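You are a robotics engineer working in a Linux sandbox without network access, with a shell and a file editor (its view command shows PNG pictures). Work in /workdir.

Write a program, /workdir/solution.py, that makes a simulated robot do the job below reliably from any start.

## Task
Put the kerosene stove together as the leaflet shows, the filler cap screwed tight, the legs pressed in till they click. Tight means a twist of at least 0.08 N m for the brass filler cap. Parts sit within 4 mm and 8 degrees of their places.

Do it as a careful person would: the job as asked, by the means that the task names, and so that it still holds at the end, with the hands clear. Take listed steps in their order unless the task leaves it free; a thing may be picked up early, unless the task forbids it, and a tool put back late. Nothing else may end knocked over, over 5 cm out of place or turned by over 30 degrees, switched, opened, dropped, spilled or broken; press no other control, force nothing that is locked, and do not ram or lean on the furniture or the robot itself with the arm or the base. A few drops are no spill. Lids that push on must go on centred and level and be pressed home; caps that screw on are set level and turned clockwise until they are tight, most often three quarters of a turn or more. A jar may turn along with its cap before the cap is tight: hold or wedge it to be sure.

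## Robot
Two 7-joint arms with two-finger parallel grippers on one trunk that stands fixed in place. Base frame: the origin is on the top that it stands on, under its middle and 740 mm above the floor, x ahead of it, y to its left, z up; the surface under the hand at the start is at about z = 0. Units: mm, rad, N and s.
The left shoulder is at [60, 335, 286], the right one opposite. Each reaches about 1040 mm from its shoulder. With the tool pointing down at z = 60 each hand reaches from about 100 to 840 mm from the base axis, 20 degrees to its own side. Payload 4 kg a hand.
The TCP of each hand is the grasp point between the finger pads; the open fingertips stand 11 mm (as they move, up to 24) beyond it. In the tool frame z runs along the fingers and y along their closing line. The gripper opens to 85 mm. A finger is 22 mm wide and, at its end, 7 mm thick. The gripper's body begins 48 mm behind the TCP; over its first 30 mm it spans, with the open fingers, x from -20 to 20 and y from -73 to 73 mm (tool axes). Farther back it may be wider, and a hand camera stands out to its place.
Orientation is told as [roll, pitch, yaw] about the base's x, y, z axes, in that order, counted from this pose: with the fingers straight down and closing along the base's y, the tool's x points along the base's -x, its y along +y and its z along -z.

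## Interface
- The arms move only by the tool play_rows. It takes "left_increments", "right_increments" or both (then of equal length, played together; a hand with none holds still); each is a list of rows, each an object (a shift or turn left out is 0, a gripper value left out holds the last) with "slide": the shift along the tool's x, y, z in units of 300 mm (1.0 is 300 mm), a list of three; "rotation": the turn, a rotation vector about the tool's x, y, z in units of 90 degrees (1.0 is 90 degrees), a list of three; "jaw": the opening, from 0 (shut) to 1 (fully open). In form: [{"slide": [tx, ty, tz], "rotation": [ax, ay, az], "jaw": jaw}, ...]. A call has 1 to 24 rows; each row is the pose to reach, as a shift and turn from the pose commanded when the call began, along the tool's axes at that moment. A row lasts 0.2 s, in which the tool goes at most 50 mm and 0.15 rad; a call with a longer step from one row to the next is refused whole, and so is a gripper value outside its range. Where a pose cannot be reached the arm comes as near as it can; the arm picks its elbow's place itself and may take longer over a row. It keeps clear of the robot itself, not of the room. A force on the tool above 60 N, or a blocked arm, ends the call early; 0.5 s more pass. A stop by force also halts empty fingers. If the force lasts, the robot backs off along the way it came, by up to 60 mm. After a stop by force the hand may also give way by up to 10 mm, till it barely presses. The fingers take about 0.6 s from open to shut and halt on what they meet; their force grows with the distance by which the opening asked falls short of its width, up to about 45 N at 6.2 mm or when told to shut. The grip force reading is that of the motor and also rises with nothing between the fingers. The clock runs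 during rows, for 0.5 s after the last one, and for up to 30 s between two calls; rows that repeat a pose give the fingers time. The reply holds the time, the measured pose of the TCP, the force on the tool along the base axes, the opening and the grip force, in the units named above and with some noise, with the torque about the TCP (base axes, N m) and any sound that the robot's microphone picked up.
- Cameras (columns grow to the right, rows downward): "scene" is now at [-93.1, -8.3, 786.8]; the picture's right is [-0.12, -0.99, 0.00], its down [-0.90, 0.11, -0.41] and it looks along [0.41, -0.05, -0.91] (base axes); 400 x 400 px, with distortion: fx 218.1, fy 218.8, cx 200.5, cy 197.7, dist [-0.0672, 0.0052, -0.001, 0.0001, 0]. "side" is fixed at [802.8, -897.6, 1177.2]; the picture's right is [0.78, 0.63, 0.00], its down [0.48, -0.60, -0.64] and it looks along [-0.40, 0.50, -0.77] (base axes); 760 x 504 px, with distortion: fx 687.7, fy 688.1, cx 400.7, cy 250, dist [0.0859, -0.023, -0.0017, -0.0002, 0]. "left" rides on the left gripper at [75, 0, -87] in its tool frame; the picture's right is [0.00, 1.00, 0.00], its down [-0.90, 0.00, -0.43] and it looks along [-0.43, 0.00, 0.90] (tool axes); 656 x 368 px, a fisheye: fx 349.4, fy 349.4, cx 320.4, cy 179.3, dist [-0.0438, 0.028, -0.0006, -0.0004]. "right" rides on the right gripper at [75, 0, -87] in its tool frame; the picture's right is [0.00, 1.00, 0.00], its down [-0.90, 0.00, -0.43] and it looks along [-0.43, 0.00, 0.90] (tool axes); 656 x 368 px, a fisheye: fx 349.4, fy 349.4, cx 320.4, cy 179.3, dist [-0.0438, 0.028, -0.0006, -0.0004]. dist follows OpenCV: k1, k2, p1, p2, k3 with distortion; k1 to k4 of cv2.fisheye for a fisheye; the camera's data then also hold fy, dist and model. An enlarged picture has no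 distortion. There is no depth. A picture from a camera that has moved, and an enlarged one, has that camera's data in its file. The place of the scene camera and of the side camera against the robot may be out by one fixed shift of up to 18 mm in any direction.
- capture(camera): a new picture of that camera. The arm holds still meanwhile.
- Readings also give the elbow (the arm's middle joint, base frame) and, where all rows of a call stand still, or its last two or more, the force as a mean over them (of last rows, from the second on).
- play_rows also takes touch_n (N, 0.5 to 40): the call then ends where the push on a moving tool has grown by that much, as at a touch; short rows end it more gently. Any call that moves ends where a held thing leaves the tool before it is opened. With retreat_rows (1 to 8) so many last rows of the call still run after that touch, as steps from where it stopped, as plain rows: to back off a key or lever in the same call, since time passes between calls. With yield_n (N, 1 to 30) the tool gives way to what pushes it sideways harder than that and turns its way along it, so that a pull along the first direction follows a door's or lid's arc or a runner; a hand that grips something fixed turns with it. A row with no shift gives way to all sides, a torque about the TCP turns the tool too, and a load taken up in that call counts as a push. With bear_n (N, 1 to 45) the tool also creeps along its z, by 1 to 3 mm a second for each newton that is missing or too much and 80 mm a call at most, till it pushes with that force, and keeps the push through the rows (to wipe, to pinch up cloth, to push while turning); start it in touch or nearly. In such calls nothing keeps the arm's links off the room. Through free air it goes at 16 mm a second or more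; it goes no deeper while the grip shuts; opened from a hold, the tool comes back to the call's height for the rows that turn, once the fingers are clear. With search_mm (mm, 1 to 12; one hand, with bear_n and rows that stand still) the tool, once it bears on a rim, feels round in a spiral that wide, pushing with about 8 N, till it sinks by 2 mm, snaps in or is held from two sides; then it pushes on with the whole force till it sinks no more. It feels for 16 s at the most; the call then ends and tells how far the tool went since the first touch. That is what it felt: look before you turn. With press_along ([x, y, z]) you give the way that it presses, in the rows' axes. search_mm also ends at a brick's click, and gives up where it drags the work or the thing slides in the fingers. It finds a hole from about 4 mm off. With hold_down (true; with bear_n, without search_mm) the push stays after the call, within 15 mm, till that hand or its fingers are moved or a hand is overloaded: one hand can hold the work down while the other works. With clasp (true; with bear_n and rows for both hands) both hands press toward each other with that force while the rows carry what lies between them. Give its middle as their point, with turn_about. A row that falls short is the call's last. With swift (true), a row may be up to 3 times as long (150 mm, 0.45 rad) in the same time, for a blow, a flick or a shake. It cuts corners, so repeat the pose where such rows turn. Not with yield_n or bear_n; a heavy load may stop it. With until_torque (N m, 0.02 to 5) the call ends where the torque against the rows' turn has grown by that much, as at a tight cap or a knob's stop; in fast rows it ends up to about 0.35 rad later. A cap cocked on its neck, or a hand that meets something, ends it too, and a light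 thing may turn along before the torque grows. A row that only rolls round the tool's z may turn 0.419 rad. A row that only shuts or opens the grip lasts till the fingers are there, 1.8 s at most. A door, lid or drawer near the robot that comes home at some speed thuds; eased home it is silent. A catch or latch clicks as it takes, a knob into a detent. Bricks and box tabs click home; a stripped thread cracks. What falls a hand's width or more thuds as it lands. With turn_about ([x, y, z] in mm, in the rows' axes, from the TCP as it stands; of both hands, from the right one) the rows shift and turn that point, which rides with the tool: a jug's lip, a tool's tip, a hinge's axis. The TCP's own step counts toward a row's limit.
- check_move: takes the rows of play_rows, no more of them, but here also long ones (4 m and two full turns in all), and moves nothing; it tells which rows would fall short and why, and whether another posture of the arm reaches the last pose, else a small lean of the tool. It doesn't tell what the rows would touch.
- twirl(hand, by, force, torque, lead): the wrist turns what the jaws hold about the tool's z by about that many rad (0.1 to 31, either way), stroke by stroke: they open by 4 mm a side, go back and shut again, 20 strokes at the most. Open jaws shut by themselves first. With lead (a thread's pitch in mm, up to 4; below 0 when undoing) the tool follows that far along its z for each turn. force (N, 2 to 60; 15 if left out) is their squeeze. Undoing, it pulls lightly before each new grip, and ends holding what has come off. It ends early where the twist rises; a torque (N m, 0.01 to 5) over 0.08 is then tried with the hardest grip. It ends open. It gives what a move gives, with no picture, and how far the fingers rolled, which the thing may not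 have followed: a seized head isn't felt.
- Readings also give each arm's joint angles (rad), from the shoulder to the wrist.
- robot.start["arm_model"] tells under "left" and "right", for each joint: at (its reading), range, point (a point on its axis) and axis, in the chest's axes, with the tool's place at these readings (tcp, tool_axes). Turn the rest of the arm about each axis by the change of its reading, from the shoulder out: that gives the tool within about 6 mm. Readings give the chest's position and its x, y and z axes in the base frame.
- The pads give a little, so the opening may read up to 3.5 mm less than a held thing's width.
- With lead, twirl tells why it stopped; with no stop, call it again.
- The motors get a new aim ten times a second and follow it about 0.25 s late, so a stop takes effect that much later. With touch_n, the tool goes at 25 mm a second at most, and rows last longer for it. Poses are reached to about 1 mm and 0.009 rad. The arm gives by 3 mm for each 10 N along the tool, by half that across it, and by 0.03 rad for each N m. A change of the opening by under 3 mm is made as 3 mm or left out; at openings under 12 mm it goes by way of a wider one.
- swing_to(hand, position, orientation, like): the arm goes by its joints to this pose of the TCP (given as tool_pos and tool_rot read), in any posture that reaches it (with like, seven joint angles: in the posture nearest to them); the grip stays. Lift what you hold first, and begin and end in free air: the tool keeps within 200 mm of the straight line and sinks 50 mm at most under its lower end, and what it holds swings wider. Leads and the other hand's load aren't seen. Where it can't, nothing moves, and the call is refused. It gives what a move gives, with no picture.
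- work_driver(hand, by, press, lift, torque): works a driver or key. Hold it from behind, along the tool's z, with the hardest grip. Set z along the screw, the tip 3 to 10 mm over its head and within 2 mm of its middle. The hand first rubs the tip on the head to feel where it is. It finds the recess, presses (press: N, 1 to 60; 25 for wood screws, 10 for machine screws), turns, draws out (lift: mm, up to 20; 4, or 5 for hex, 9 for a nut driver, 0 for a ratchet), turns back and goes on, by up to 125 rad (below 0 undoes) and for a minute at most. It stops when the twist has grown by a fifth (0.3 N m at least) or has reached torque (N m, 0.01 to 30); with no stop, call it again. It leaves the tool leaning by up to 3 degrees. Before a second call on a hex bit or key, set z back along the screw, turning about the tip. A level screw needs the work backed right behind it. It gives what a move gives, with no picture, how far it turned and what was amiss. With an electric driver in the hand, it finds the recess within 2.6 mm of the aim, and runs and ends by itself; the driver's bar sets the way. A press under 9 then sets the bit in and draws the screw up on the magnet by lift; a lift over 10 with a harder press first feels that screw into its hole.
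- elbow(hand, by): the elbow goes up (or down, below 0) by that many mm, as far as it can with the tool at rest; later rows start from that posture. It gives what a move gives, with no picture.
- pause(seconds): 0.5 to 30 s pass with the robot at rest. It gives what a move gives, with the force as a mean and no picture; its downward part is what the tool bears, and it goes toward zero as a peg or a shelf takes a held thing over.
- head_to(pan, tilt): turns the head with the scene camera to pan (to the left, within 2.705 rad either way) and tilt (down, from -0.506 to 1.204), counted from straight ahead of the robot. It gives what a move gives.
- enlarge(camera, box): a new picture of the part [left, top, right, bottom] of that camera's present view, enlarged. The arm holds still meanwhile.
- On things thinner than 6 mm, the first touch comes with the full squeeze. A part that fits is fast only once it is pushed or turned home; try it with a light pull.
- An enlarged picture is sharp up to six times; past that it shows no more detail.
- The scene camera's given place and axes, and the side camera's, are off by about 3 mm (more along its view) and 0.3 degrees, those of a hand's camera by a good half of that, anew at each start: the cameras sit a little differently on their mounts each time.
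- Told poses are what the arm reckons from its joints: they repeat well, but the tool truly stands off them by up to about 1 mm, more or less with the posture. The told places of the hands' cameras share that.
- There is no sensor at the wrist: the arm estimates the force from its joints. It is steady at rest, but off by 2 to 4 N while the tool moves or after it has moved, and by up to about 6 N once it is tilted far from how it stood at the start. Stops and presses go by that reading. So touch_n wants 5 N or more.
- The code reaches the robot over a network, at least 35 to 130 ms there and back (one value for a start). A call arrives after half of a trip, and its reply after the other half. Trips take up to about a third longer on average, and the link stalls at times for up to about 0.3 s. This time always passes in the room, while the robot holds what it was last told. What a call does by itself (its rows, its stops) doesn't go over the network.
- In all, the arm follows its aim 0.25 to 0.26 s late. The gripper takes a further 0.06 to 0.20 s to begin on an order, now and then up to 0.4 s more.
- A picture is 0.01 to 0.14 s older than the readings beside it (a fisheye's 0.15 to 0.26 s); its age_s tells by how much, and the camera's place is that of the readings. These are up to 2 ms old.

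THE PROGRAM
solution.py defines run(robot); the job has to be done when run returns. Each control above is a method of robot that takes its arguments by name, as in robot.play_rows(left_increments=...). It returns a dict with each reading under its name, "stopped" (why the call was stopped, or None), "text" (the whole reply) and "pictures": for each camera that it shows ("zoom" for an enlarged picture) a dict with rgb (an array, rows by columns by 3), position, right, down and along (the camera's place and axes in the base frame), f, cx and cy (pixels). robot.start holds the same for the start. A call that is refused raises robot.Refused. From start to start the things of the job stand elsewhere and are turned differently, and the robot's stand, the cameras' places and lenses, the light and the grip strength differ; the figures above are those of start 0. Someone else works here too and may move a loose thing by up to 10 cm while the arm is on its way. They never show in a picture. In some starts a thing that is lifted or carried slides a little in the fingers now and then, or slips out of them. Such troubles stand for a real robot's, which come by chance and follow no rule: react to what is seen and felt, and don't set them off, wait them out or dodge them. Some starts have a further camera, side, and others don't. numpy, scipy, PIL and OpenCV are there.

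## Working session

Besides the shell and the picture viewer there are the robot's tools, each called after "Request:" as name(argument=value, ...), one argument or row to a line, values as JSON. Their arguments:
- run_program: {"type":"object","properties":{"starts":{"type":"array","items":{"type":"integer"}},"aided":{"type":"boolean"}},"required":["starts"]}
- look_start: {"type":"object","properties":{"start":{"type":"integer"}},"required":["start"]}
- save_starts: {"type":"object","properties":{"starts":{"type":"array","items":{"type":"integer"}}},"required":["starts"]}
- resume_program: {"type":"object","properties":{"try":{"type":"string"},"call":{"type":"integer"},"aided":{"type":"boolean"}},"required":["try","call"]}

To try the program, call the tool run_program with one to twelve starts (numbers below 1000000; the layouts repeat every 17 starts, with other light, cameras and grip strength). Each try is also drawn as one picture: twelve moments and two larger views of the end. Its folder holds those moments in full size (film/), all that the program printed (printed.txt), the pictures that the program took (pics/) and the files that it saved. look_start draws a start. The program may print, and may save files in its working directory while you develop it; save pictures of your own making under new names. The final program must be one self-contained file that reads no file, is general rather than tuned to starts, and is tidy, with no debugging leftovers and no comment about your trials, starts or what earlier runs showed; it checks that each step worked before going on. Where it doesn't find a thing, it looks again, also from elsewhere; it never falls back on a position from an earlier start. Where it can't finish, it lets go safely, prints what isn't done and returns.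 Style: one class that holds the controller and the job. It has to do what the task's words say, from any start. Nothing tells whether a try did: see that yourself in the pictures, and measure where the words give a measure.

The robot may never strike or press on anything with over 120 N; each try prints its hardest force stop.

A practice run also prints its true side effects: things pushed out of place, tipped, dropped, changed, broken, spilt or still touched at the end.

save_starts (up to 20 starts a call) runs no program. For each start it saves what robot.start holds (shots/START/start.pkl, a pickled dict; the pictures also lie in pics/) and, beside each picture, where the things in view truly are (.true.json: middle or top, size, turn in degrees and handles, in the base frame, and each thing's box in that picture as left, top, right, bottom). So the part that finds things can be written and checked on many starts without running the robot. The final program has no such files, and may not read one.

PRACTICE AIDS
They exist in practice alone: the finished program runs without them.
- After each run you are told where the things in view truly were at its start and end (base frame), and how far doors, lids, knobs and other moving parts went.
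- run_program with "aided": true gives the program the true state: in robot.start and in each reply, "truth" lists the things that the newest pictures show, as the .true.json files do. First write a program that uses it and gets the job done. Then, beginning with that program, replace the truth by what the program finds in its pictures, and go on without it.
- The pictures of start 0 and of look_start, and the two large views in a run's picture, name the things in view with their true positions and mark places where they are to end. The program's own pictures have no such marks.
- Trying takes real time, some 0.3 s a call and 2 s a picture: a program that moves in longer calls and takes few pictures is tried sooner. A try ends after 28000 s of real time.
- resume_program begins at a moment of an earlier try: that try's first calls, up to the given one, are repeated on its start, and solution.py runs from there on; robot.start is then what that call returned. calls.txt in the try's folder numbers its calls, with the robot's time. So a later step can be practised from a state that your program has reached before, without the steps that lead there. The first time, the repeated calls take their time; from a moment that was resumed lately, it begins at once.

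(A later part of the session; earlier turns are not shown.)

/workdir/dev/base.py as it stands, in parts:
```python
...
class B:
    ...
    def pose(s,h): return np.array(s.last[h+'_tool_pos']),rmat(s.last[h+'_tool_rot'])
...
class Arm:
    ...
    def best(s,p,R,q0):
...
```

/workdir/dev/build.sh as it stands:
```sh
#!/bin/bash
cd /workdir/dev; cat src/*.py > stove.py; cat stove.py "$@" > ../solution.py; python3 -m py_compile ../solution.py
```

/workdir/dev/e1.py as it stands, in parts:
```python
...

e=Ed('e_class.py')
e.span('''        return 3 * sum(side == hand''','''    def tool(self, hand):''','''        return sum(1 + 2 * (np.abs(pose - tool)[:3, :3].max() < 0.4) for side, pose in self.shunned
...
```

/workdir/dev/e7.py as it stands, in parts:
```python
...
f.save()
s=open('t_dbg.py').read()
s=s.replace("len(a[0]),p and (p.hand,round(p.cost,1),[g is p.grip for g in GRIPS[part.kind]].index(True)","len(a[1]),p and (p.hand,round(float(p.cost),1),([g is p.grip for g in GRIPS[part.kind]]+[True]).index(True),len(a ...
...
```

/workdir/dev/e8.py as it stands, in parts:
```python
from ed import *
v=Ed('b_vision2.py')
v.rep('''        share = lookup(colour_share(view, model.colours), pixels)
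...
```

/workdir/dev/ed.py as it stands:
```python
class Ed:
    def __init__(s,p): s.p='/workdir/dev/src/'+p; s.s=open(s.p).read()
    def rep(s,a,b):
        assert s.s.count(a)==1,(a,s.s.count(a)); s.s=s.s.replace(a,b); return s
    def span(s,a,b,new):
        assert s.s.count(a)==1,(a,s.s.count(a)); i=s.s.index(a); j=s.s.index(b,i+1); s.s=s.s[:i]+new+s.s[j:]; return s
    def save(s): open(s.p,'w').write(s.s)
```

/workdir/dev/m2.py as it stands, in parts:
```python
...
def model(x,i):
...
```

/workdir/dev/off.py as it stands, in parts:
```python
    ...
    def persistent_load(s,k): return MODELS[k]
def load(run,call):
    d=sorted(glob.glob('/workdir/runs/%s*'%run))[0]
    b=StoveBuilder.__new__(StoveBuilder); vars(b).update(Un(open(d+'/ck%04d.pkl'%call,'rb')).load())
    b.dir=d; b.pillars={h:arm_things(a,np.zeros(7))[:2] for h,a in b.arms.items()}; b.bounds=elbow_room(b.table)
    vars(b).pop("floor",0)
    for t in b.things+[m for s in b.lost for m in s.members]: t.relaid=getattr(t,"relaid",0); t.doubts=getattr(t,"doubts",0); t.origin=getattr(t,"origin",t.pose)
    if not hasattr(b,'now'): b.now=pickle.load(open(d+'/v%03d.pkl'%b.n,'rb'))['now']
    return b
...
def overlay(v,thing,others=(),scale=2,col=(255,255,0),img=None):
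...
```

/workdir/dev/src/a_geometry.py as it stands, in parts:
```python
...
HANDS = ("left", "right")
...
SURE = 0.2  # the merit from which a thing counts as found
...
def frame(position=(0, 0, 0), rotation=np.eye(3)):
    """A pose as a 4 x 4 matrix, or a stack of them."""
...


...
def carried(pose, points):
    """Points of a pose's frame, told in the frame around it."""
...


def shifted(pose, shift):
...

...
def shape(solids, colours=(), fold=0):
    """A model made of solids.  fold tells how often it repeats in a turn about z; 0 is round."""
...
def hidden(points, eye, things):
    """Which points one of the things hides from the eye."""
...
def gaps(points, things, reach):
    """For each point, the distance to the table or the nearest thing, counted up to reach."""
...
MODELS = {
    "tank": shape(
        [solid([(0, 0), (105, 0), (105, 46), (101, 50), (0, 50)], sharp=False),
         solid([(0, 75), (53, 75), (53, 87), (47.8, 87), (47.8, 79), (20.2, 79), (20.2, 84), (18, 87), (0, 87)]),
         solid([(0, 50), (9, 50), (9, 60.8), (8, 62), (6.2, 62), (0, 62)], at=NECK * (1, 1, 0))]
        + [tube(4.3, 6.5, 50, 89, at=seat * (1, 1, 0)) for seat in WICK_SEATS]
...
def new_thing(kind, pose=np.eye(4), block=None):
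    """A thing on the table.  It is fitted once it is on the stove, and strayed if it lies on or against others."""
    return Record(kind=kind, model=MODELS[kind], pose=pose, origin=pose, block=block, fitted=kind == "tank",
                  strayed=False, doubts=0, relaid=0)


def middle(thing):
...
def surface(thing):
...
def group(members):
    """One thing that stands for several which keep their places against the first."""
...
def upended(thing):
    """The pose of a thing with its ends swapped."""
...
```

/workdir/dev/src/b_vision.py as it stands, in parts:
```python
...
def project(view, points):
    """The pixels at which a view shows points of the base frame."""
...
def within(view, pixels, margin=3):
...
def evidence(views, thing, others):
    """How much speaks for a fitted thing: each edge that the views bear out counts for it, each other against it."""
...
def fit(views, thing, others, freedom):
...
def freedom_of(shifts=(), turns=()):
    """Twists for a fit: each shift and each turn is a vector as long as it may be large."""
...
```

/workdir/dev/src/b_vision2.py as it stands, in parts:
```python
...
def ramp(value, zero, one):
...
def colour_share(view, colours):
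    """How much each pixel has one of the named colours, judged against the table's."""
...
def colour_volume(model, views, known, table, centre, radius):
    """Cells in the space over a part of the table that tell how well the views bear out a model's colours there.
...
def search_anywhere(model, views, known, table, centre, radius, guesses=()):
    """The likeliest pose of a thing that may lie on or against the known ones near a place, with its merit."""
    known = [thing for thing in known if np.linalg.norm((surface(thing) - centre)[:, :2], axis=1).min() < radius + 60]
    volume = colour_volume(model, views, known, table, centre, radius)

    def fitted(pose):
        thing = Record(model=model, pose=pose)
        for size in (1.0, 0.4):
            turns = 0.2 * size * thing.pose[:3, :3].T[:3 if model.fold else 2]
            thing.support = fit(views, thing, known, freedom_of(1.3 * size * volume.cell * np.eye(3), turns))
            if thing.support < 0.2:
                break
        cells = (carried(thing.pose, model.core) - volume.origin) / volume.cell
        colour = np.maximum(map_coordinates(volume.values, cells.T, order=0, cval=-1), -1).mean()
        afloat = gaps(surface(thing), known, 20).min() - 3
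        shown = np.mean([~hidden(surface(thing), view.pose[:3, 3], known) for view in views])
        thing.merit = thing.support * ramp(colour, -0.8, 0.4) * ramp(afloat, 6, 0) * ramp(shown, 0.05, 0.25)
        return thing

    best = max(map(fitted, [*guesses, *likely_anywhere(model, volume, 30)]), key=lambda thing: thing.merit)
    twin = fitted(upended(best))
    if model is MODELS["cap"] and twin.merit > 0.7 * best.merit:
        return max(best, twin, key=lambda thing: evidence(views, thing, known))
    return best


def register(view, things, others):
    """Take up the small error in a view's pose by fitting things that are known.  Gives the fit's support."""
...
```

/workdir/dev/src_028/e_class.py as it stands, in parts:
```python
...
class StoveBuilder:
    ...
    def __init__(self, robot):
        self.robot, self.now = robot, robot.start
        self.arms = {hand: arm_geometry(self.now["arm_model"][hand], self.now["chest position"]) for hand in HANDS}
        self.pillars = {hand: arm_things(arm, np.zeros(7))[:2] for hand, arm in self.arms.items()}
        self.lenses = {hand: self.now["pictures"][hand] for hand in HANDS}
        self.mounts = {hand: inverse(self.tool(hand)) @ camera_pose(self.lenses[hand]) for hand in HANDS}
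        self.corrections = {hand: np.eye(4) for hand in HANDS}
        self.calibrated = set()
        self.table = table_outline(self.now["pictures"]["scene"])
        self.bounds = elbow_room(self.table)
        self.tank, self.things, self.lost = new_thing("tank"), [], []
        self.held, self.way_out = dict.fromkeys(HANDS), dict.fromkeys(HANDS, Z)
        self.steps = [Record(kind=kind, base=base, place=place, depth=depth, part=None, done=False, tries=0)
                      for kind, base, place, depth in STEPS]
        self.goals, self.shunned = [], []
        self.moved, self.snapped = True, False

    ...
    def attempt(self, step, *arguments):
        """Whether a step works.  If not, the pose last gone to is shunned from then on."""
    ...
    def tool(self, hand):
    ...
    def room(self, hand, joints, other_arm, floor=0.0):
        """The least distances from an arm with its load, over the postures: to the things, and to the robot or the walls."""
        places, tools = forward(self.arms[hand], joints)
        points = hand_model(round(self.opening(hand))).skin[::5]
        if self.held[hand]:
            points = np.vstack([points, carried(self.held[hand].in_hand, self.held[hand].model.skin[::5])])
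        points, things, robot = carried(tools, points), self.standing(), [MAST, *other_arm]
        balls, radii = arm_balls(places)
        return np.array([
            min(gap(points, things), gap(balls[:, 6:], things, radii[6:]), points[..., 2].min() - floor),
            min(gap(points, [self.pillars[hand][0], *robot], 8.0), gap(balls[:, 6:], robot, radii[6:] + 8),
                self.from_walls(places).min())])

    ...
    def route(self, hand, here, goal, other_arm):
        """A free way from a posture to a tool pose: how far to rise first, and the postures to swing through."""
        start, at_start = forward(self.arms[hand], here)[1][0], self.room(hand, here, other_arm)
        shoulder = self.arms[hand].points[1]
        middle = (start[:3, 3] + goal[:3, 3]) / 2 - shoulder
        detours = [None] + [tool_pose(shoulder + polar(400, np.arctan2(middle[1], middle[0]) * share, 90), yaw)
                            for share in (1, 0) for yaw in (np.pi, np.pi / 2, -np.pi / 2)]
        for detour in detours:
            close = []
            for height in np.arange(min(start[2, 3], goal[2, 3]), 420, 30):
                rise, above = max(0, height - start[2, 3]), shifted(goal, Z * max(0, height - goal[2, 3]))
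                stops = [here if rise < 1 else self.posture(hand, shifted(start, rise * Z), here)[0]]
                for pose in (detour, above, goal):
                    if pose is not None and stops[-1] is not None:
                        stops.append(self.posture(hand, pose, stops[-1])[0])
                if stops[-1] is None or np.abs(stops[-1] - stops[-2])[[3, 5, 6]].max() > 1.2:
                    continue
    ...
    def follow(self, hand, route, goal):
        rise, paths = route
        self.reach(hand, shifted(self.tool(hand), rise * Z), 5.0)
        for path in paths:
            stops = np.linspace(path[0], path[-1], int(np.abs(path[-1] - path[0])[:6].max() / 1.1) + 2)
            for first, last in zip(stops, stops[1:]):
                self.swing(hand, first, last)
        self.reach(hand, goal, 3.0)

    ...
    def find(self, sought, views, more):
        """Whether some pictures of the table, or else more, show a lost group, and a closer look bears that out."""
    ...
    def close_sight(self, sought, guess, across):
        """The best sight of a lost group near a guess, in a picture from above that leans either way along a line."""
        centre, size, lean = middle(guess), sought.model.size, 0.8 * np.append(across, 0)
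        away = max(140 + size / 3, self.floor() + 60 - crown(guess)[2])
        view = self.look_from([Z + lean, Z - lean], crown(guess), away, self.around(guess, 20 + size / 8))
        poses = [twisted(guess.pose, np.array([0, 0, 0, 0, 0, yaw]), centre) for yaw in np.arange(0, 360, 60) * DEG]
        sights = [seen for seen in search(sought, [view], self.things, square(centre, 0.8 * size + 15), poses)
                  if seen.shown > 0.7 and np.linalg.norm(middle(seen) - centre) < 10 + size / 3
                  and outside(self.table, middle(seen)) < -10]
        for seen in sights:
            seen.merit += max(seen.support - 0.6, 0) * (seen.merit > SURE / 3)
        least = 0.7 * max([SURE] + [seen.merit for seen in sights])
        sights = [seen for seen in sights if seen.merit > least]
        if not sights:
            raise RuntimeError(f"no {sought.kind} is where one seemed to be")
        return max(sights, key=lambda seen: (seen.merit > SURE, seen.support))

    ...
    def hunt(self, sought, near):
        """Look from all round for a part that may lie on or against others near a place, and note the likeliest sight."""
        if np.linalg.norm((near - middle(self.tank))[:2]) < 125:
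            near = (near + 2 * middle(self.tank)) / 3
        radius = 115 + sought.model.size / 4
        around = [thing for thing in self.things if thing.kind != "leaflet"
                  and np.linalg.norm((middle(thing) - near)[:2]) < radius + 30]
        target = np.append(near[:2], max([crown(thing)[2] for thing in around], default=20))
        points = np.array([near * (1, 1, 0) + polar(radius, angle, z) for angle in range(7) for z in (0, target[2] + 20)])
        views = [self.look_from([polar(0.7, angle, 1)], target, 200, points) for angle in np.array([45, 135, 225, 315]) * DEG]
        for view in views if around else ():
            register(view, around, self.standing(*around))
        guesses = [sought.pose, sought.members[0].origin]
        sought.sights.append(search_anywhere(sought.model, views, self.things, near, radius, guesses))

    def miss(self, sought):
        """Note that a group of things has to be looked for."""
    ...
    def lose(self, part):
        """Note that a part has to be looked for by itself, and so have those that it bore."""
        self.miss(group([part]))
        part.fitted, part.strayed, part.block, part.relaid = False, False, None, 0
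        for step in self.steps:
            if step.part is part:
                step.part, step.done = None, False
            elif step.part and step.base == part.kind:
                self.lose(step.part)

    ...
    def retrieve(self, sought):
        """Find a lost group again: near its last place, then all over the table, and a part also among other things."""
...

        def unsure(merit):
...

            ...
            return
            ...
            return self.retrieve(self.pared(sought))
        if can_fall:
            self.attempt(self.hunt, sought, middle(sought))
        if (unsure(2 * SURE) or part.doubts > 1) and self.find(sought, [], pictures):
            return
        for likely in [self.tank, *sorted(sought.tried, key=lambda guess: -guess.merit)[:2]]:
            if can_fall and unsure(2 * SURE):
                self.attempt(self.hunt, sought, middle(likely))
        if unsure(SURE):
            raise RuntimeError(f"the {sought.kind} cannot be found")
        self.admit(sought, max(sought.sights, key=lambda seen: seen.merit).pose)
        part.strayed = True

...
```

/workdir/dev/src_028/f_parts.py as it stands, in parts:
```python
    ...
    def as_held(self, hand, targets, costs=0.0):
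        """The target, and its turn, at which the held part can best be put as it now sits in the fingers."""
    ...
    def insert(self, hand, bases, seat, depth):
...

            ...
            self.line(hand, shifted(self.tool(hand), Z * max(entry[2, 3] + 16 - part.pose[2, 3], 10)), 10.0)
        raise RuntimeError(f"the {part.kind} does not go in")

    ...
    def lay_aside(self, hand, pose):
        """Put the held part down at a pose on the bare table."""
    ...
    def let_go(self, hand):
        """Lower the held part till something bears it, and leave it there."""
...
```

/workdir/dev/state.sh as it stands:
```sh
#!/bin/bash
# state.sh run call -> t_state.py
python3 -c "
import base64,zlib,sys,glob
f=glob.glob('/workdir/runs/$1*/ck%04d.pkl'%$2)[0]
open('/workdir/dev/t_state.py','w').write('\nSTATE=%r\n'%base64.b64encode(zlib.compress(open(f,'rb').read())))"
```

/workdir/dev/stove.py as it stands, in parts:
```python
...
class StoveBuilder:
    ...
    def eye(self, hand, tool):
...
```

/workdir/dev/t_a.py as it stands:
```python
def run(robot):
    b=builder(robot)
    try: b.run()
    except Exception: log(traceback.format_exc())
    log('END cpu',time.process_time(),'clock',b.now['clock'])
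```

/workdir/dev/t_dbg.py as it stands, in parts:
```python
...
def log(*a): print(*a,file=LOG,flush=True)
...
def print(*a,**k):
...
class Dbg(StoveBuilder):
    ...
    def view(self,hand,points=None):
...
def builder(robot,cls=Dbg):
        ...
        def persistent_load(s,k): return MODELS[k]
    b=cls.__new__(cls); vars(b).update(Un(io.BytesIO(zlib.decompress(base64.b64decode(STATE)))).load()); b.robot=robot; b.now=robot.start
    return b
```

```bash
cd /workdir/dev; python3 - <<'E'
from ed import Ed
(Ed('b_vision2.py').rep('''    twin = fitted(upended(best))
    if model is MODELS["cap"] and twin.merit > 0.7 * best.merit:
        return max(best, twin, key=lambda thing: evidence(views, thing, known))
''','''    if model is MODELS["cap"] and (twin := fitted(upended(best))).merit > 0.7 * best.merit:
        return max(best, twin, key=lambda thing: evidence(views, thing, known))
''').save())
(Ed('a_geometry.py').rep('''    return Record(kind=kind, model=MODELS[kind], pose=pose, origin=pose, block=block, fitted=kind == "tank",
                  strayed=False, doubts=0, relaid=0)''','''    return Record(kind=kind, model=MODELS[kind], pose=pose, origin=pose, block=block, fitted=kind == "tank",
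                  strayed=False, missed_at=None, doubts=0, relaid=0)''').save())
(Ed('e_class.py')
.rep('''        self.goals, self.shunned = [], []
''','''        self.goals, self.shunned, self.phantoms = [], [], []
        self.trail = {hand: [] for hand in HANDS}
''')
.rep('''        for detour in detours:
''','''        for detour in detours + self.trail[hand][-2:]:
''')
.rep('''        rise, paths = route
''','''        rise, paths = route
        self.trail[hand].append(self.tool(hand))
''')
.rep('''        for seen in sights:
            seen.merit += max(seen.support - 0.6, 0) * (seen.merit > SURE / 3)
''','''        for seen in sights:
            seen.merit += max(seen.support - 0.6, 0) * (seen.merit > SURE / 3)
            seen.evidence = evidence([view], seen, self.things)
''')
.rep('''        return max(sights, key=lambda seen: (seen.merit > SURE, seen.support))''','''        return max(sights, key=lambda seen: (seen.merit > SURE, seen.evidence))''')
.rep('''        sought.sights.append(search_anywhere(sought.model, views, self.things, near, radius, guesses))
''','''        seen = search_anywhere(sought.model, views, self.things, self.table, near, radius, guesses)
        seen.merit *= 0.7 ** sum(np.linalg.norm(middle(seen) - place) < 12 for place in self.phantoms)
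        sought.sights.append(seen)
''')
.rep('''        self.miss(group([part]))
        part.fitted,''','''        self.miss(group([part]))
        if part.strayed and part.doubts:
            self.phantoms.append(middle(part))
        else:
            part.missed_at = middle(part)
        part.fitted,''')
.span('''        if can_fall:
            self.attempt(self.hunt, sought, middle(sought))''','''        if unsure(SURE):''','''        if can_fall:
            self.attempt(self.hunt, sought, middle(sought))
        if (unsure(2 * SURE) or part.doubts > 1) and self.find(sought, [], pictures):
            return
        likely = [self.tank, *sorted(sought.tried, key=lambda guess: -guess.merit)[:2]]
        for place in [part.missed_at, *map(middle, likely)]:
            if can_fall and unsure(2 * SURE) and place is not None and np.linalg.norm(place - middle(sought)) > 1:
                self.attempt(self.hunt, sought, place)
''').save())
E
grep -n "doubts" src/*.py | cut -c1-170
```

```text
src/a_geometry.py:353:                  strayed=False, missed_at=None, doubts=0, relaid=0)
src/e_class.py:426:        if part.strayed and part.doubts:
src/e_class.py:439:        if thing is self.tank or (thing.fitted and not thing.doubts):
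src/e_class.py:441:        elif thing.block and not thing.doubts:
src/e_class.py:445:        thing.doubts += 1
src/e_class.py:452:            if member.doubts and (member.fitted or member.block):
src/e_class.py:467:        if any(member.doubts for member in sought.members[1:]):
src/e_class.py:471:        if (unsure(2 * SURE) or part.doubts > 1) and self.find(sought, [], pictures):
src/f_parts.py:154:        return self.doubt(min(loose, key=lambda part: part.doubts), "cannot be reached")
src/f_parts.py:533:            step.part.fitted, step.part.strayed, step.part.doubts, step.part.block = True, False, 0, None
```

```bash
cd /workdir/dev; python3 - <<'E'
from ed import Ed
Ed('a_geometry.py').rep('missed_at=None','missed_at=pose[:3, 3]').save()
(Ed('e_class.py')
.rep('''        if part.strayed and part.doubts:
            self.phantoms.append(middle(part))
        else:
            part.missed_at = middle(part)
''','''        if not part.strayed:
            part.missed_at = middle(part)
''')
.rep('''        if thing is self.tank or (thing.fitted and not thing.doubts):
''','''        if thing.strayed:
            self.phantoms.append(middle(thing))
        if thing is self.tank or (thing.fitted and not thing.doubts):
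''')
.rep('''            if can_fall and unsure(2 * SURE) and place is not None and np.linalg.norm(place - middle(sought)) > 1:
''','''            if can_fall and unsure(2 * SURE):
''')
.rep('''        radius = 115 + sought.model.size / 4
''','''        if any(np.linalg.norm((near - seen.hunted_at)[:2]) < 15 for seen in sought.sights):
            return
        radius = 115 + sought.model.size / 4
''')
.rep('''        sought.sights.append(seen)
''','''        seen.hunted_at = near
        sought.sights.append(seen)
''').save())
(Ed('f_parts.py')
.rep('''        if self.held[hand]:
            self.let_go(hand)

    def recover''','''        if self.held[hand]:
            self.let_go(hand)
        elif part.doubts and not part.block and part in self.things:
            self.lose(part)

    def recover''')
.rep('''        raise RuntimeError(f"the {part.kind} does not go in")''','''        part.doubts += 1
        raise RuntimeError(f"the {part.kind} does not go in")''').save())
E
grep -n "part in self.things" src/*.py
```

```text
src/f_parts.py:120:        near = [part for part in self.things if part.kind in STANDING_UP and part.kind != step.kind and not part.fitted
src/f_parts.py:372:        elif part.doubts and not part.block and part in self.things:
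```

```bash
cd /workdir/dev; python3 - <<'E'
from ed import Ed
(Ed('f_parts.py')
.rep('''        elif part.doubts and not part.block and part in self.things:
            self.lose(part)
''','')
.rep('''            if self.held[hand]:
                self.attempt(lambda: self.lay_aside(hand, self.as_held(hand, *lay)))
''','''            if self.held[hand] and self.attempt(lambda: self.lay_aside(hand, self.as_held(hand, *lay))) and part.doubts:
                self.lose(part)
''').save())
s=open('off.py').read()
s=s.replace("    if not hasattr(b,'now')","    upgrade(b)\n    if not hasattr(b,'now')").replace("def load(run,call):","""def upgrade(b):
    if not hasattr(b,'trail'):
        b.trail={h:[] for h in HANDS}; b.phantoms=[]
        for t in b.things+[m for s in b.lost for m in s.members]: t.missed_at=middle(t)
def load(run,call):""")
open('off.py','w').write(s)
s=open('t_dbg.py').read()
s=s.replace("b.robot=robot; b.now=robot.start\n","b.robot=robot; b.now=robot.start\n    if not hasattr(b,'trail'):\n        b.trail={h:[] for h in HANDS}; b.phantoms=[]\n        for t in b.things+[m for s in b.lost for m in s.members]: t.missed_at=middle(t)\n")
open('t_dbg.py','w').write(s)
E
./build.sh t_dbg.py t_a.py; cat > x9.py <<'E'
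from off import *
b=load('025_start8',587)
pat=sys.argv[1] if len(sys.argv)>1 else '.*'
for d in sorted(glob.glob('/workdir/runs/0[2-9][0-9]_*')):
    if d[-12:].split('/')[-1]<'022': continue
    for l in open(d+'/log.txt') if glob.glob(d+'/log.txt') else ():
        m=re.match(r'ANYWHERE (.*?) (\[.*?\]) merit (\S+) \[(.*?)\]',l)
        if not m or not re.match(pat,m[1]): continue
        b.dir=d; vs=[view(b,n) for n in eval(m[2])]; model=MODELS[m[1]]
        known=[new_thing(k,p) for k,p in vs[0].things]
        tank=[t for t in known if t.kind=='tank'][0]; old=np.array(m[4].split(),float)
        near=middle(tank) if np.linalg.norm((old-middle(tank))[:2])<130 else old
        around=[t for t in known if t.kind!='leaflet' and np.linalg.norm((middle(t)-near)[:2])<160]
        for v in vs if around else (): register(v,around,[t for t in known if not any(t is a for a in around)])
        table=pickle.load(open(d+'/v%03d.pkl'%eval(m[2])[0],'rb'))['table']
        r=search_anywhere(model,vs,known,table,near,115+model.size/4)
        ts=sorted([t for t in vs[1].now.get('truth',[]) if m[1].split()[0] in t['name']],key=lambda t:np.linalg.norm(t['centre']-middle(r)))[:1]
        print(d[-12:],m[1],m[2][:5],'old',m[3],old.round(),'new %.2f'%r.merit,middle(r).round(),r.pose[:3,2].round(1),[(t['centre'],t['tilt']) for t in ts],flush=True)
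E
timeout 570 python3 x9.py 'wick|cap|spreader'
```

```text
s/022_start6 spreader [127, old 0.58 [ 53. 472.  11.] new 0.58 [ 53. 472.  11.] [-0. -0.  1.] [([53.0, 471.0, 13.0], 0)]
s/024_start4 wick [80,  old 0.40 [325. 392.  29.] new 0.40 [403. 403.  99.] [-0.6 -0.6  0.5] [([256.0, 362.0, 33.0], 0)]
s/024_start9 spreader [83,  old 0.57 [342. -25.  72.] new 0.57 [342. -25.  72.] [ 0.5 -0.4  0.7] [([341.0, -24.0, 72.0], 43)]
/025_start15 spreader [85,  old 0.08 [287.  61.  78.] new 0.08 [287.  61.  79.] [0.2 0.  1. ] [([271.0, 415.0, 13.0], 0)]
/025_start15 spreader [89,  old 0.71 [271. 415.  12.] new 0.71 [271. 415.  12.] [ 0. -0.  1.] [([271.0, 415.0, 13.0], 0)]
s/025_start4 cap [36,  old 0.41 [205.  99.  64.] new 0.43 [205.  99.  64.] [-0.  -0.1  1. ] [([198.0, 96.0, 65.0], 0)]
/028_start20 wick [42,  old 0.20 [461. -35.  99.] new 0.68 [ 383. -142.   29.] [ 0.  0. -1.] [([384.0, -142.0, 29.0], 0)]
/028_start20 wick [58,  old 0.18 [457. -40.  85.] new 0.69 [ 383. -142.   29.] [-0. -0. -1.] [([384.0, -142.0, 29.0], 0)]
/028_start20 wick [62,  old 0.43 [947. 166.  57.] new 0.24 [830. 172. 122.] [-0.1 -0.1  1. ] [([449.0, -33.0, 79.0], 0)]
/028_start20 wick [93,  old 0.18 [449. -82.  85.] new 0.60 [ 383. -141.   29.] [0. 0. 1.] [([384.0, -142.0, 29.0], 0)]
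/028_start20 wick [114, old 0.17 [472. -84.  84.] new 0.65 [ 383. -141.   29.] [-0.  0. -1.] [([384.0, -142.0, 29.0], 0)]
/028_start20 wick [118, old 0.29 [1022.  404.   16.] new 0.13 [955. 301. 151.] [-0.3  0.1 -0.9] [([501.0, -63.0, 79.0], 0)]
/028_start20 wick [122, old 0.40 [893. 328.  30.] new 0.48 [905. 330.  35.] [ 0.7 -0.3 -0.7] [([501.0, -63.0, 79.0], 0)]
/028_start20 wick [130, old 0.44 [837. 307. 199.] new 0.26 [840. 302. 138.] [-0.  -0.2  1. ] [([501.0, -63.0, 79.0], 0)]
/028_start20 wick [150, old 0.31 [850. 318.  70.] new 0.22 [839. 295. 188.] [-0.  -0.2  1. ] [([501.0, -63.0, 79.0], 0)]
/028_start20 wick [164, old 0.18 [472. -40.  87.] new 0.68 [ 383. -141.   29.] [ 0. -0.  1.] [([384.0, -142.0, 29.0], 0)]
/028_start20 wick [168, old 0.61 [1180. -285.   20.] new 0.48 [1097. -199.   18.] [-0.4 -0.4  0.8] [([501.0, -63.0, 79.0], 0)]
/028_start20 wick [207, old 0.19 [462. -89.  99.] new 0.68 [ 383. -141.   29.] [-0.  0. -1.] [([384.0, -142.0, 29.0], 0)]
/028_start20 wick [211, old 0.60 [1182. -296.   21.] new 0.37 [1097. -213.   23.] [ 0.4  0.5 -0.8] [([501.0, -63.0, 79.0], 0)]
/028_start20 wick [232, old 0.17 [442. -65.  87.] new 0.66 [ 383. -141.   29.] [ 0.  0. -1.] [([384.0, -142.0, 29.0], 0)]
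/028_start20 wick [236, old 0.38 [1150. -217.    8.] new 0.40 [1081. -175.   19.] [-0.3 -0.5  0.8] [([501.0, -63.0, 79.0], 0)]
/028_start20 wick [258, old 0.19 [472. -40.  87.] new 0.69 [ 383. -141.   30.] [0. 0. 1.] [([384.0, -142.0, 29.0], 0)]
/028_start20 wick [278, old 0.20 [469. -37. 104.] new 0.66 [ 383. -141.   29.] [-0.  0. -1.] [([384.0, -142.0, 29.0], 0)]
/028_start20 wick [282, old 0.43 [944. 178.  86.] new 0.31 [828. 174. 119.] [ 0.1  0.  -1. ] [([501.0, -63.0, 79.0], 0)]
/028_start20 wick [303, old 0.19 [481. -84.  82.] new 0.61 [ 383. -141.   29.] [ 0.  0. -1.] [([384.0, -142.0, 29.0], 0)]
/028_start20 wick [307, old 0.44 [941. 140.  28.] new 0.25 [836. 204. 164.] [-0.5 -0.4  0.8] [([501.0, -63.0, 79.0], 0)]
/028_start20 wick [327, old 0.18 [468. -74.  89.] new 0.67 [ 383. -141.   29.] [-0.  0. -1.] [([384.0, -142.0, 29.0], 0)]
/028_start20 wick [331, old 0.45 [941. 141.  27.] new 0.36 [939. 195. 123.] [ 0.2 -0.3 -0.9] [([501.0, -63.0, 79.0], 0)]
```

```bash
cd /workdir/dev; grep -A14 "ANYWHERE wick" /workdir/runs/024_start4/log.txt | cut -c1-160 | grep -v "  #"; cat > x10.py <<'E'
from off import *
b=load('025_start8',587); b.dir='/workdir/runs/024_start4'; ims=[]
vs=[view(b,n) for n in (80,81,82,83)]; known=[new_thing(k,p) for k,p in vs[0].things]; model=MODELS['wick']
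tank=[t for t in known if t.kind=='tank'][0]; print(middle(tank))
for v in vs: register(v,[tank],[t for t in known if t is not tank])
table=pickle.load(open(b.dir+'/v080.pkl','rb'))['table']
r=search_anywhere(model,vs,known,table,middle(tank),130); print(r.merit,r.support,middle(r))
g=Record(model=model,pose=frame((0,0,0),Rotation.align_vectors([[-0.41,-0.08,0.91]],[Z])[0].as_matrix())); g.pose=shifted(g.pose,np.array([325.11,392.05,29.25])-middle(g))
print(fit(vs,g,known,freedom_of(3*np.eye(3),[.1*X,.1*Y])),middle(g))
vol=colour_volume(model,vs,known,table,middle(tank),130)
print(map_coordinates(vol.values,((carried(g.pose,model.core)-vol.origin)/vol.cell).T,order=0,cval=-1).mean())
for v in vs:
    sh=colour_share(v,('cream',)); s=380/max(v.rgb.shape)
    im=np.zeros((760,380,3),np.uint8)
    a=overlay(v,r,known,1); a=overlay(v,g,known,1,(0,0,255),a)
    a=cv2.resize(a,None,fx=s,fy=s,interpolation=cv2.INTER_AREA); im[:a.shape[0],:a.shape[1]]=a
    a=cv2.resize((sh*255).astype(np.uint8),None,fx=s,fy=s,interpolation=cv2.INTER_AREA); im[380:380+a.shape[0],:a.shape[1]]=a[...,None]
    ims.append(im)
cv2.imwrite('/tmp/m.png',np.hstack(ims))
E
python3 x10.py
```

```text
ANYWHERE wick [80, 81, 82, 83] merit 0.40 [325.11 392.05  29.25] axis [-0.41 -0.08  0.91] 3.8s
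PLAN wick [325.11 392.05  29.25] 2 None 1.1s
PLAN wick [325.11 392.05  29.25] 8 None 1.1s
PLAN wick [325.11 392.05  29.25] 8 None 1.1s
PLAN wick [325.11 392.05  29.25] 8 None 1.1s
PLAN wick [325.11 392.05  29.25] 8 None 1.1s
PLAN wick [216.03 353.18  33.  ] 2 ('right', np.float64(13.2), 6, 'tilts', 15, 15) 4.7s
  view 84 right zoom 2.9
  fit wick [84] s=0.75 at [216.18 352.21   3.94] moved [ 0.16 -0.98 -0.06] [0. 0. 0.]
[289.43  97.9   44.14]
0.1755356639623642 0.1941531224289871 [327.05 207.76  40.91]
0.4508750142986743 [326.27 394.17  30.77]
-1.0
```

View /tmp/m.png

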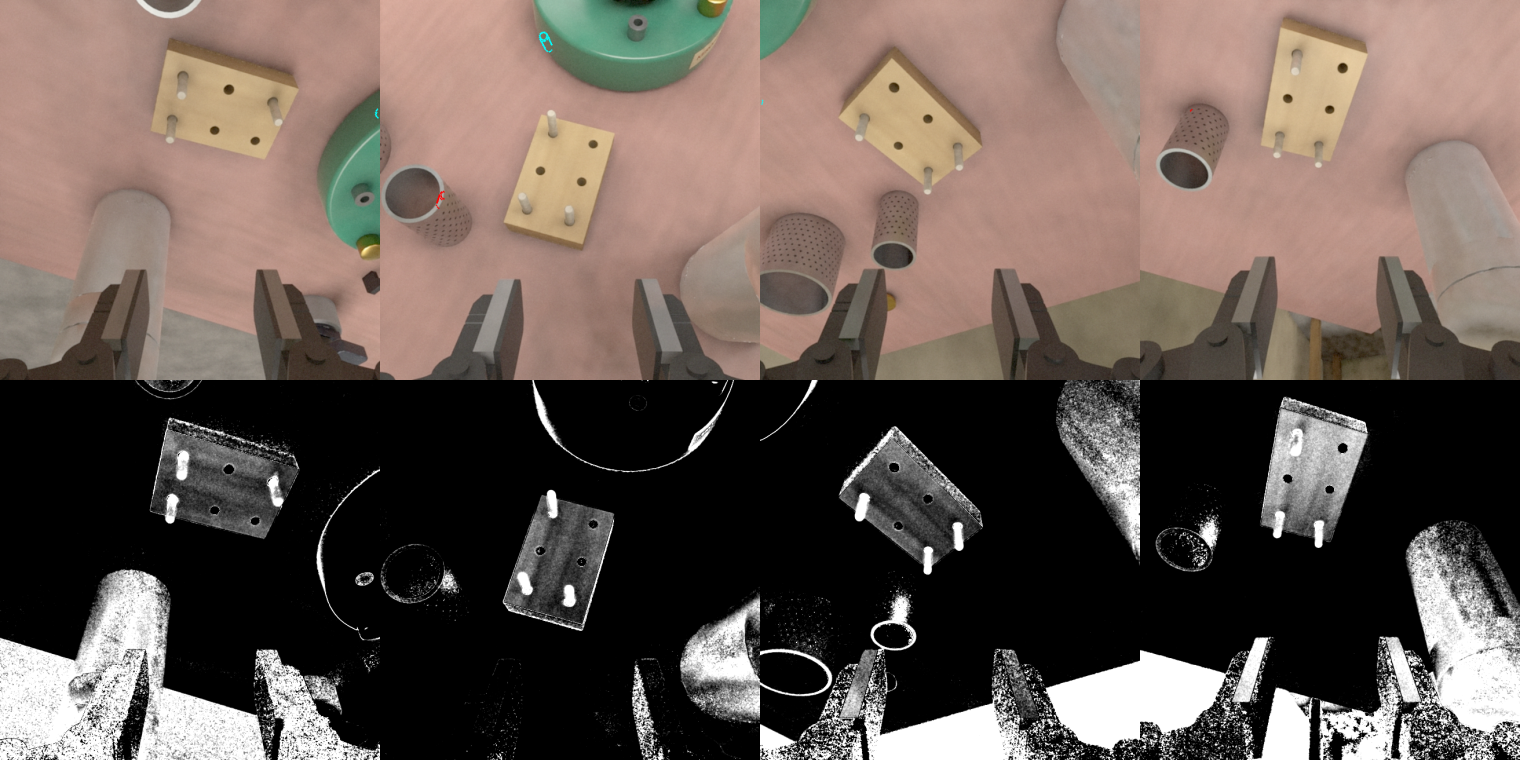

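```bash
cd /workdir/dev; python3 - <<'E'
from ed import Ed
(Ed('b_vision2.py').rep('''        afloat = gaps(surface(thing), known, 20).min() - 3
        shown = np.mean([~hidden(surface(thing), view.pose[:3, 3], known) for view in views])
        thing.merit = thing.support * ramp(colour, -0.8, 0.4) * ramp(afloat, 6, 0) * ramp(shown, 0.05, 0.25)
''','''        points = surface(thing)
        afloat = gaps(points, known, 20).min() - 3
        shown = sorted(np.mean(within(view, project(view, points)) & ~hidden(points, view.pose[:3, 3], known + view.robot))
                       for view in views)
        thing.merit = thing.support * ramp(colour, -0.8, 0.4) * ramp(afloat, 6, 0) * ramp(shown[-2], 0.05, 0.35)
''').save())
E
./build.sh t_dbg.py t_a.py; sed -i 's/if not m or not re.match(pat,m\[1\]): continue/if not m or not re.match(pat,m[1]) or ("028_start20" in d and eval(m[2])[0] not in (42,62,122,168,236)): continue/' x9.py; (timeout 570 python3 x9.py 'wick|cap|spreader|leg|.*tube|ring' > /tmp/h1.txt &  timeout 570 python3 x9.py 'rest' > /tmp/h2.txt; wait); cat /tmp/h1.txt /tmp/h2.txt
```

```text
s/022_start3 ring [110, old 0.69 [465. -65. 183.] new 0.69 [465. -65. 183.] [0. 0. 1.] [([469.0, -64.0, 184.0], 0)]
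s/022_start6 narrow tube [91,  old 0.73 [256. 136. 119.] new 0.73 [256. 136. 119.] [-0.  0.  1.] [([256.0, 135.0, 119.0], 0)]
s/022_start6 narrow tube [109, old 0.73 [256. 136. 119.] new 0.74 [256. 136. 119.] [-0. -0.  1.] [([256.0, 135.0, 119.0], 0)]
s/022_start6 narrow tube [122, old 0.73 [255. 136. 119.] new 0.73 [255. 136. 119.] [-0. -0.  1.] [([256.0, 135.0, 119.0], 0)]
s/022_start6 spreader [127, old 0.58 [ 53. 472.  11.] new 0.58 [ 53. 472.  11.] [-0. -0.  1.] [([53.0, 471.0, 13.0], 0)]
s/024_start4 wick [80,  old 0.40 [325. 392.  29.] new 0.00 [394. 472.  14.] [ 0.4  0.7 -0.5] [([256.0, 362.0, 33.0], 0)]
s/024_start9 spreader [83,  old 0.57 [342. -25.  72.] new 0.57 [342. -25.  72.] [ 0.5 -0.4  0.7] [([341.0, -24.0, 72.0], 43)]
/025_start15 spreader [85,  old 0.08 [287.  61.  78.] new 0.11 [287.  61.  79.] [0.2 0.  1. ] [([271.0, 415.0, 13.0], 0)]
/025_start15 spreader [89,  old 0.71 [271. 415.  12.] new 0.71 [271. 415.  12.] [ 0. -0.  1.] [([271.0, 415.0, 13.0], 0)]
s/025_start4 cap [36,  old 0.41 [205.  99.  64.] new 0.43 [205.  99.  64.] [-0.  -0.1  1. ] [([198.0, 96.0, 65.0], 0)]
/028_start20 wick [42,  old 0.20 [461. -35.  99.] new 0.68 [ 383. -142.   29.] [ 0.  0. -1.] [([384.0, -142.0, 29.0], 0)]
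/028_start20 wick [62,  old 0.43 [947. 166.  57.] new 0.24 [830. 172. 122.] [-0.1 -0.1  1. ] [([449.0, -33.0, 79.0], 0)]
/028_start20 wick [122, old 0.40 [893. 328.  30.] new 0.48 [905. 330.  35.] [ 0.7 -0.3 -0.7] [([501.0, -63.0, 79.0], 0)]
/028_start20 wick [168, old 0.61 [1180. -285.   20.] new 0.48 [1097. -199.   18.] [-0.4 -0.4  0.8] [([501.0, -63.0, 79.0], 0)]
/028_start20 wick [236, old 0.38 [1150. -217.    8.] new 0.40 [1081. -175.   19.] [-0.3 -0.5  0.8] [([501.0, -63.0, 79.0], 0)]
s/023_start3 rest [114, old 0.63 [411. -33. 205.] new 0.63 [411. -33. 205.] [-0.5  0.2  0.9] [([411.0, -32.0, 205.0], 31)]
/024_start12 rest [102, old 0.13 [ 271. -317.   30.] new 0.69 [ 234. -348.   15.] [ 0. -0.  1.] [([237.0, -348.0, 15.0], 0)]
/024_start12 rest [112, old 0.23 [301. -81.  13.] new 0.20 [357. -57.  11.] [0.6 0.4 0.8] [([276.0, -324.0, 15.0], 0)]
s/024_start9 rest [124, old 0.16 [ 345. -673.    6.] new 0.00 [ 198. -720.   63.] [-0.9 -0.3 -0.4] [([228.0, -440.0, 15.0], 0)]
/025_start12 rest [107, old 0.55 [228.  30. 195.] new 0.51 [228.  30. 195.] [-0.1  0.   1. ] [([228.0, 30.0, 196.0], 4)]
s/026_start4 rest [113, old 0.20 [269. 126. 152.] new 0.59 [229. 115. 192.] [ 0.   0.9 -0.4] [([230.0, 116.0, 192.0], 115)]
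s/026_start4 rest [145, old 0.59 [229. 116. 192.] new 0.59 [229. 116. 192.] [ 0.   0.9 -0.4] [([230.0, 116.0, 192.0], 115)]
s/027_start4 rest [113, old 0.58 [229. 116. 192.] new 0.59 [229. 116. 192.] [ 0.   0.9 -0.4] [([230.0, 116.0, 192.0], 115)]
```

```bash
cd /workdir/dev; cat > t_next.py <<'E'

class Next(Dbg):
    def work(self,step):
        first=vars(self).setdefault('first',[s is step for s in self.steps].index(True))
        if all(s.done for s in self.steps[:first+1]): raise KeyboardInterrupt
        super().work(step)
def run(robot):
    b=builder(robot,Next); vars(b).pop('first',0)
    try: b.run()
    except KeyboardInterrupt: pass
    except Exception: log(traceback.format_exc())
    log('END cpu',time.process_time(),'clock',b.now['clock'])
E
./state.sh 028_start21 117; ./build.sh t_dbg.py t_state.py t_next.py
```

```text
(no output)
```

Request:
resume_program(
  try="028_start21",
  call=117,
  aided=true,
)

```text
start 21: the program ran to its end; ended at 522 s after 123 calls; force stops 0; side effects: none; picture: runs/029_start21/film.png
truly, at the start (base frame, mm): stiff wick middle [219.0, 353.0, 33.0], turned -76.0 degrees; stiff wick middle [257.0, 363.0, 33.0], turned -76.0 degrees; stiff wick middle [228.0, 314.0, 33.0], turned -76.0 degrees; stiff wick middle [267.0, 324.0, 33.0], turned -76.0 degrees; stiff wick middle [238.0, 276.0, 33.0], turned -76.0 degrees; stiff wick middle [277.0, 285.0, 33.0], turned -76.0 degrees; narrow flame tube middle [325.0, 407.0, 40.0], turned 103.0 degrees; brass flame spreader middle [462.0, 555.0, 13.0], turned 23.0 degrees; wide flame tube middle [460.0, 395.0, 44.0], turned 53.0 degrees; stove top ring middle [377.0, -136.0, 8.0], turned -90.0 degrees; iron pot rest middle [135.0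, -15.0, 15.0], turned -173.0 degrees; iron pot rest middle [54.0, -217.0, 15.0], turned 32.0 degrees; iron pot rest middle [165.0, -246.0, 15.0], turned 132.0 degrees; brass filler cap middle [239.0, 463.0, 9.0], turned -159.0 degrees; stove leg middle [252.0, -95.0, 74.0], turned -103.0 degrees; stove leg middle [242.0, -139.0, 74.0], turned -103.0 degrees
truly, at the end (base frame, mm): stiff wick middle [219.0, 353.0, 33.0], turned -76.0 degrees; stiff wick middle [257.0, 363.0, 33.0], turned -76.0 degrees; stiff wick middle [228.0, 314.0, 33.0], turned -76.0 degrees; stiff wick middle [267.0, 324.0, 33.0], turned -76.0 degrees; stiff wick middle [238.0, 276.0, 33.0], turned -76.0 degrees; stiff wick middle [277.0, 285.0, 33.0], turned -76.0 degrees; narrow flame tube middle [325.0, 407.0, 40.0], turned 103.0 degrees; brass flame spreader middle [462.0, 555.0, 13.0], turned 23.0 degrees; wide flame tube middle [460.0, 395.0, 44.0], turned 53.0 degrees; stove top ring middle [377.0, -136.0, 8.0], turned -90.0 degrees; iron pot rest middle [135.0, -15.0, 15.0], turned -173.0 degrees; iron pot rest middle [54.0, -217.0, 15.0], turned 32.0 degrees; iron pot rest middle [165.0, -246.0, 15.0], turned 132.0 degrees; brass filler cap middle [204.0, 99.0, 59.0], turned 129.0 degrees; stove leg middle [252.0, -95.0, 74.0], turned -103.0 degrees; stove leg middle [242.0, -139.0, 74.0], turned -103.0 degrees
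```

```bash
cd /workdir/dev; grep -v "^  " /workdir/runs/029_start21/log.txt | cut -c1-200; ./state.sh 028_start20 219; ./build.sh t_dbg.py t_state.py t_next.py
```

```text
FOUND [('leaflet', [612.0, -176.0, 0.0]), ('leg block', [242.0, -141.0, 0.0]), ('leg', [232.0, -185.0, 6.0]), ('leg', [242.0, -141.0, 6.0]), ('leg', [252.0, -97.0, 6.0]), ('tank', [292.0, 98.0, -0.0])
CHECKPOINT 117 step 0 cap try 3 clock 287.2
search cap  [(0.14, 0.48, 1.0, [278.0, 556.0, 9.0]), (0.07, 0.32, 1.0, [280.0, 555.0, 13.0]), (0.06, 0.32, 1.0, [277.0, 557.0, 13.0])]
search cap ZOOM [(0.63, 0.84, 1.0, [279.0, 556.0, 9.0]), (0.59, 0.79, 1.0, [279.0, 556.0, 9.0]), (0.56, 0.79, 1.0, [279.0, 556.0, 9.0])]
PLAN cap [278.56 555.73   9.  ] 1 None 0.5s
PLAN cap [278.56 555.73   9.  ] 10 ('left', 21.4, 18, 31, 'tilts', 45, 45) 2.0s
CHECKPOINT 145 step 0 cap try 4 clock 351.5
PLAN cap [469.62 192.19  13.25] 1 None 1.6s
PLAN cap [469.62 192.19  13.25] 10 ('left', 13.3, 0, 31, 'tilts', 0, 0) 1.9s
CHECKPOINT 162 step 0 cap try 5 clock 380.4
PLAN cap [494.62 117.19  13.25] 1 ('right', 12.5, 10, 31, 'tilts', 45, 45) 3.8s
RELEASED cap [206.08  97.73  54.36] [  0.17  -0.19 -30.  ]
TRUTH [('brass filler cap', [205.0, 99.0, 65.0], 128.0, 0)] mine [206.41  97.52  64.92]
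RELEASED cap [204.58  98.01  49.92] [ 0.12 -0.    0.03]
TRUTH [('brass filler cap', [204.0, 99.0, 59.0], 129.0, 0)] mine [204.36  97.88  58.92]
END cpu 17.886816685 clock 520.3
```

Request:
resume_program(
  try="028_start20",
  call=219,
  aided=true,
)

```text
start 20: the program ran to its end; ended at 596 s after 51 calls; force stops 0; side effects: none; picture: runs/030_start20/film.png
truly, at the start (base frame, mm): stiff wick middle [256.0, -245.0, 33.0], turned -20.0 degrees; stiff wick middle [269.0, -208.0, 33.0], turned -20.0 degrees; stiff wick middle [293.0, -259.0, 33.0], turned -20.0 degrees; stiff wick middle [307.0, -221.0, 33.0], turned -20.0 degrees; stiff wick middle [331.0, -273.0, 33.0], turned -20.0 degrees; stiff wick middle [344.0, -235.0, 33.0], turned -20.0 degrees; narrow flame tube middle [34.0, 165.0, 40.0], turned 87.0 degrees; brass flame spreader middle [49.0, -102.0, 13.0], turned 8.0 degrees; wide flame tube middle [190.0, 1.0, 44.0], turned 101.0 degrees; stove top ring middle [702.0, 23.0, 8.0], turned 0.0 degrees; iron pot rest middle [851.0, -84.0, 15.0], turned 44.0 degrees; iron pot rest middle [756.0, -254.0, 15.0], turned -149.0 degrees; iron pot rest middle [901.0, -263.0, 15.0], turned -52.0 degrees; brass filler cap middle [331.0, 147.0, 9.0], turned 111.0 degrees; stove leg middle [578.0, -205.0, 74.0], turned -28.0 degrees; stove leg middle [618.0, -226.0, 74.0], turned -28.0 degrees
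truly, at the end (base frame, mm): stiff wick middle [256.0, -245.0, 33.0], turned -20.0 degrees; stiff wick middle [269.0, -208.0, 33.0], turned -20.0 degrees; stiff wick middle [293.0, -259.0, 33.0], turned -20.0 degrees; stiff wick middle [432.0, -62.0, 79.0], turned 28.0 degrees; stiff wick middle [331.0, -272.0, 33.0], turned -20.0 degrees; stiff wick middle [449.0, -33.0, 79.0], turned -1.0 degrees; narrow flame tube middle [34.0, 165.0, 40.0], turned 87.0 degrees; brass flame spreader middle [49.0, -102.0, 13.0], turned 8.0 degrees; wide flame tube middle [190.0, 1.0, 44.0], turned 101.0 degrees; stove top ring middle [702.0, 23.0, 8.0], turned 0.0 degrees; iron pot rest middle [851.0, -84.0, 15.0], turned 44.0 degrees; iron pot rest middle [756.0, -254.0, 15.0], turned -149.0 degrees; iron pot rest middle [901.0, -263.0, 15.0], turned -52.0 degrees; brass filler cap middle [466.0, -148.0, 59.0], turned 82.0 degrees; stove leg middle [578.0, -205.0, 74.0], turned -28.0 degrees; stove leg middle [618.0, -226.0, 74.0], turned -28.0 degrees
```

```bash
cd /workdir/dev; ./build.sh t_dbg.py t_a.py; awk '{ if (length($0)>120) c++ } END {print c, NR}' stove.py; awk 'length($0)>130' stove.py | wc -l; python3 -m pyflakes stove.py 2>&1 | head; cat brief.sh
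```

```text
32 2149
3
python3.13: No module named pyflakes
#!/bin/bash
# brief.sh run : events only
for d in /workdir/runs/$1*; do echo "=== $d"; grep -E '^(PLAN|TRUTH|END|SAY|REFUSED|ANYWHERE|FAULT|Traceback|.*Error)|twirl|left the|heard|search_mm|thud|crack|sound|blocked|overload' $d/log.txt | sed 's/; the commanded pose now.*got//; s/ F \[[^]]*\]//' | cut -c1-${2:-300}; done
```

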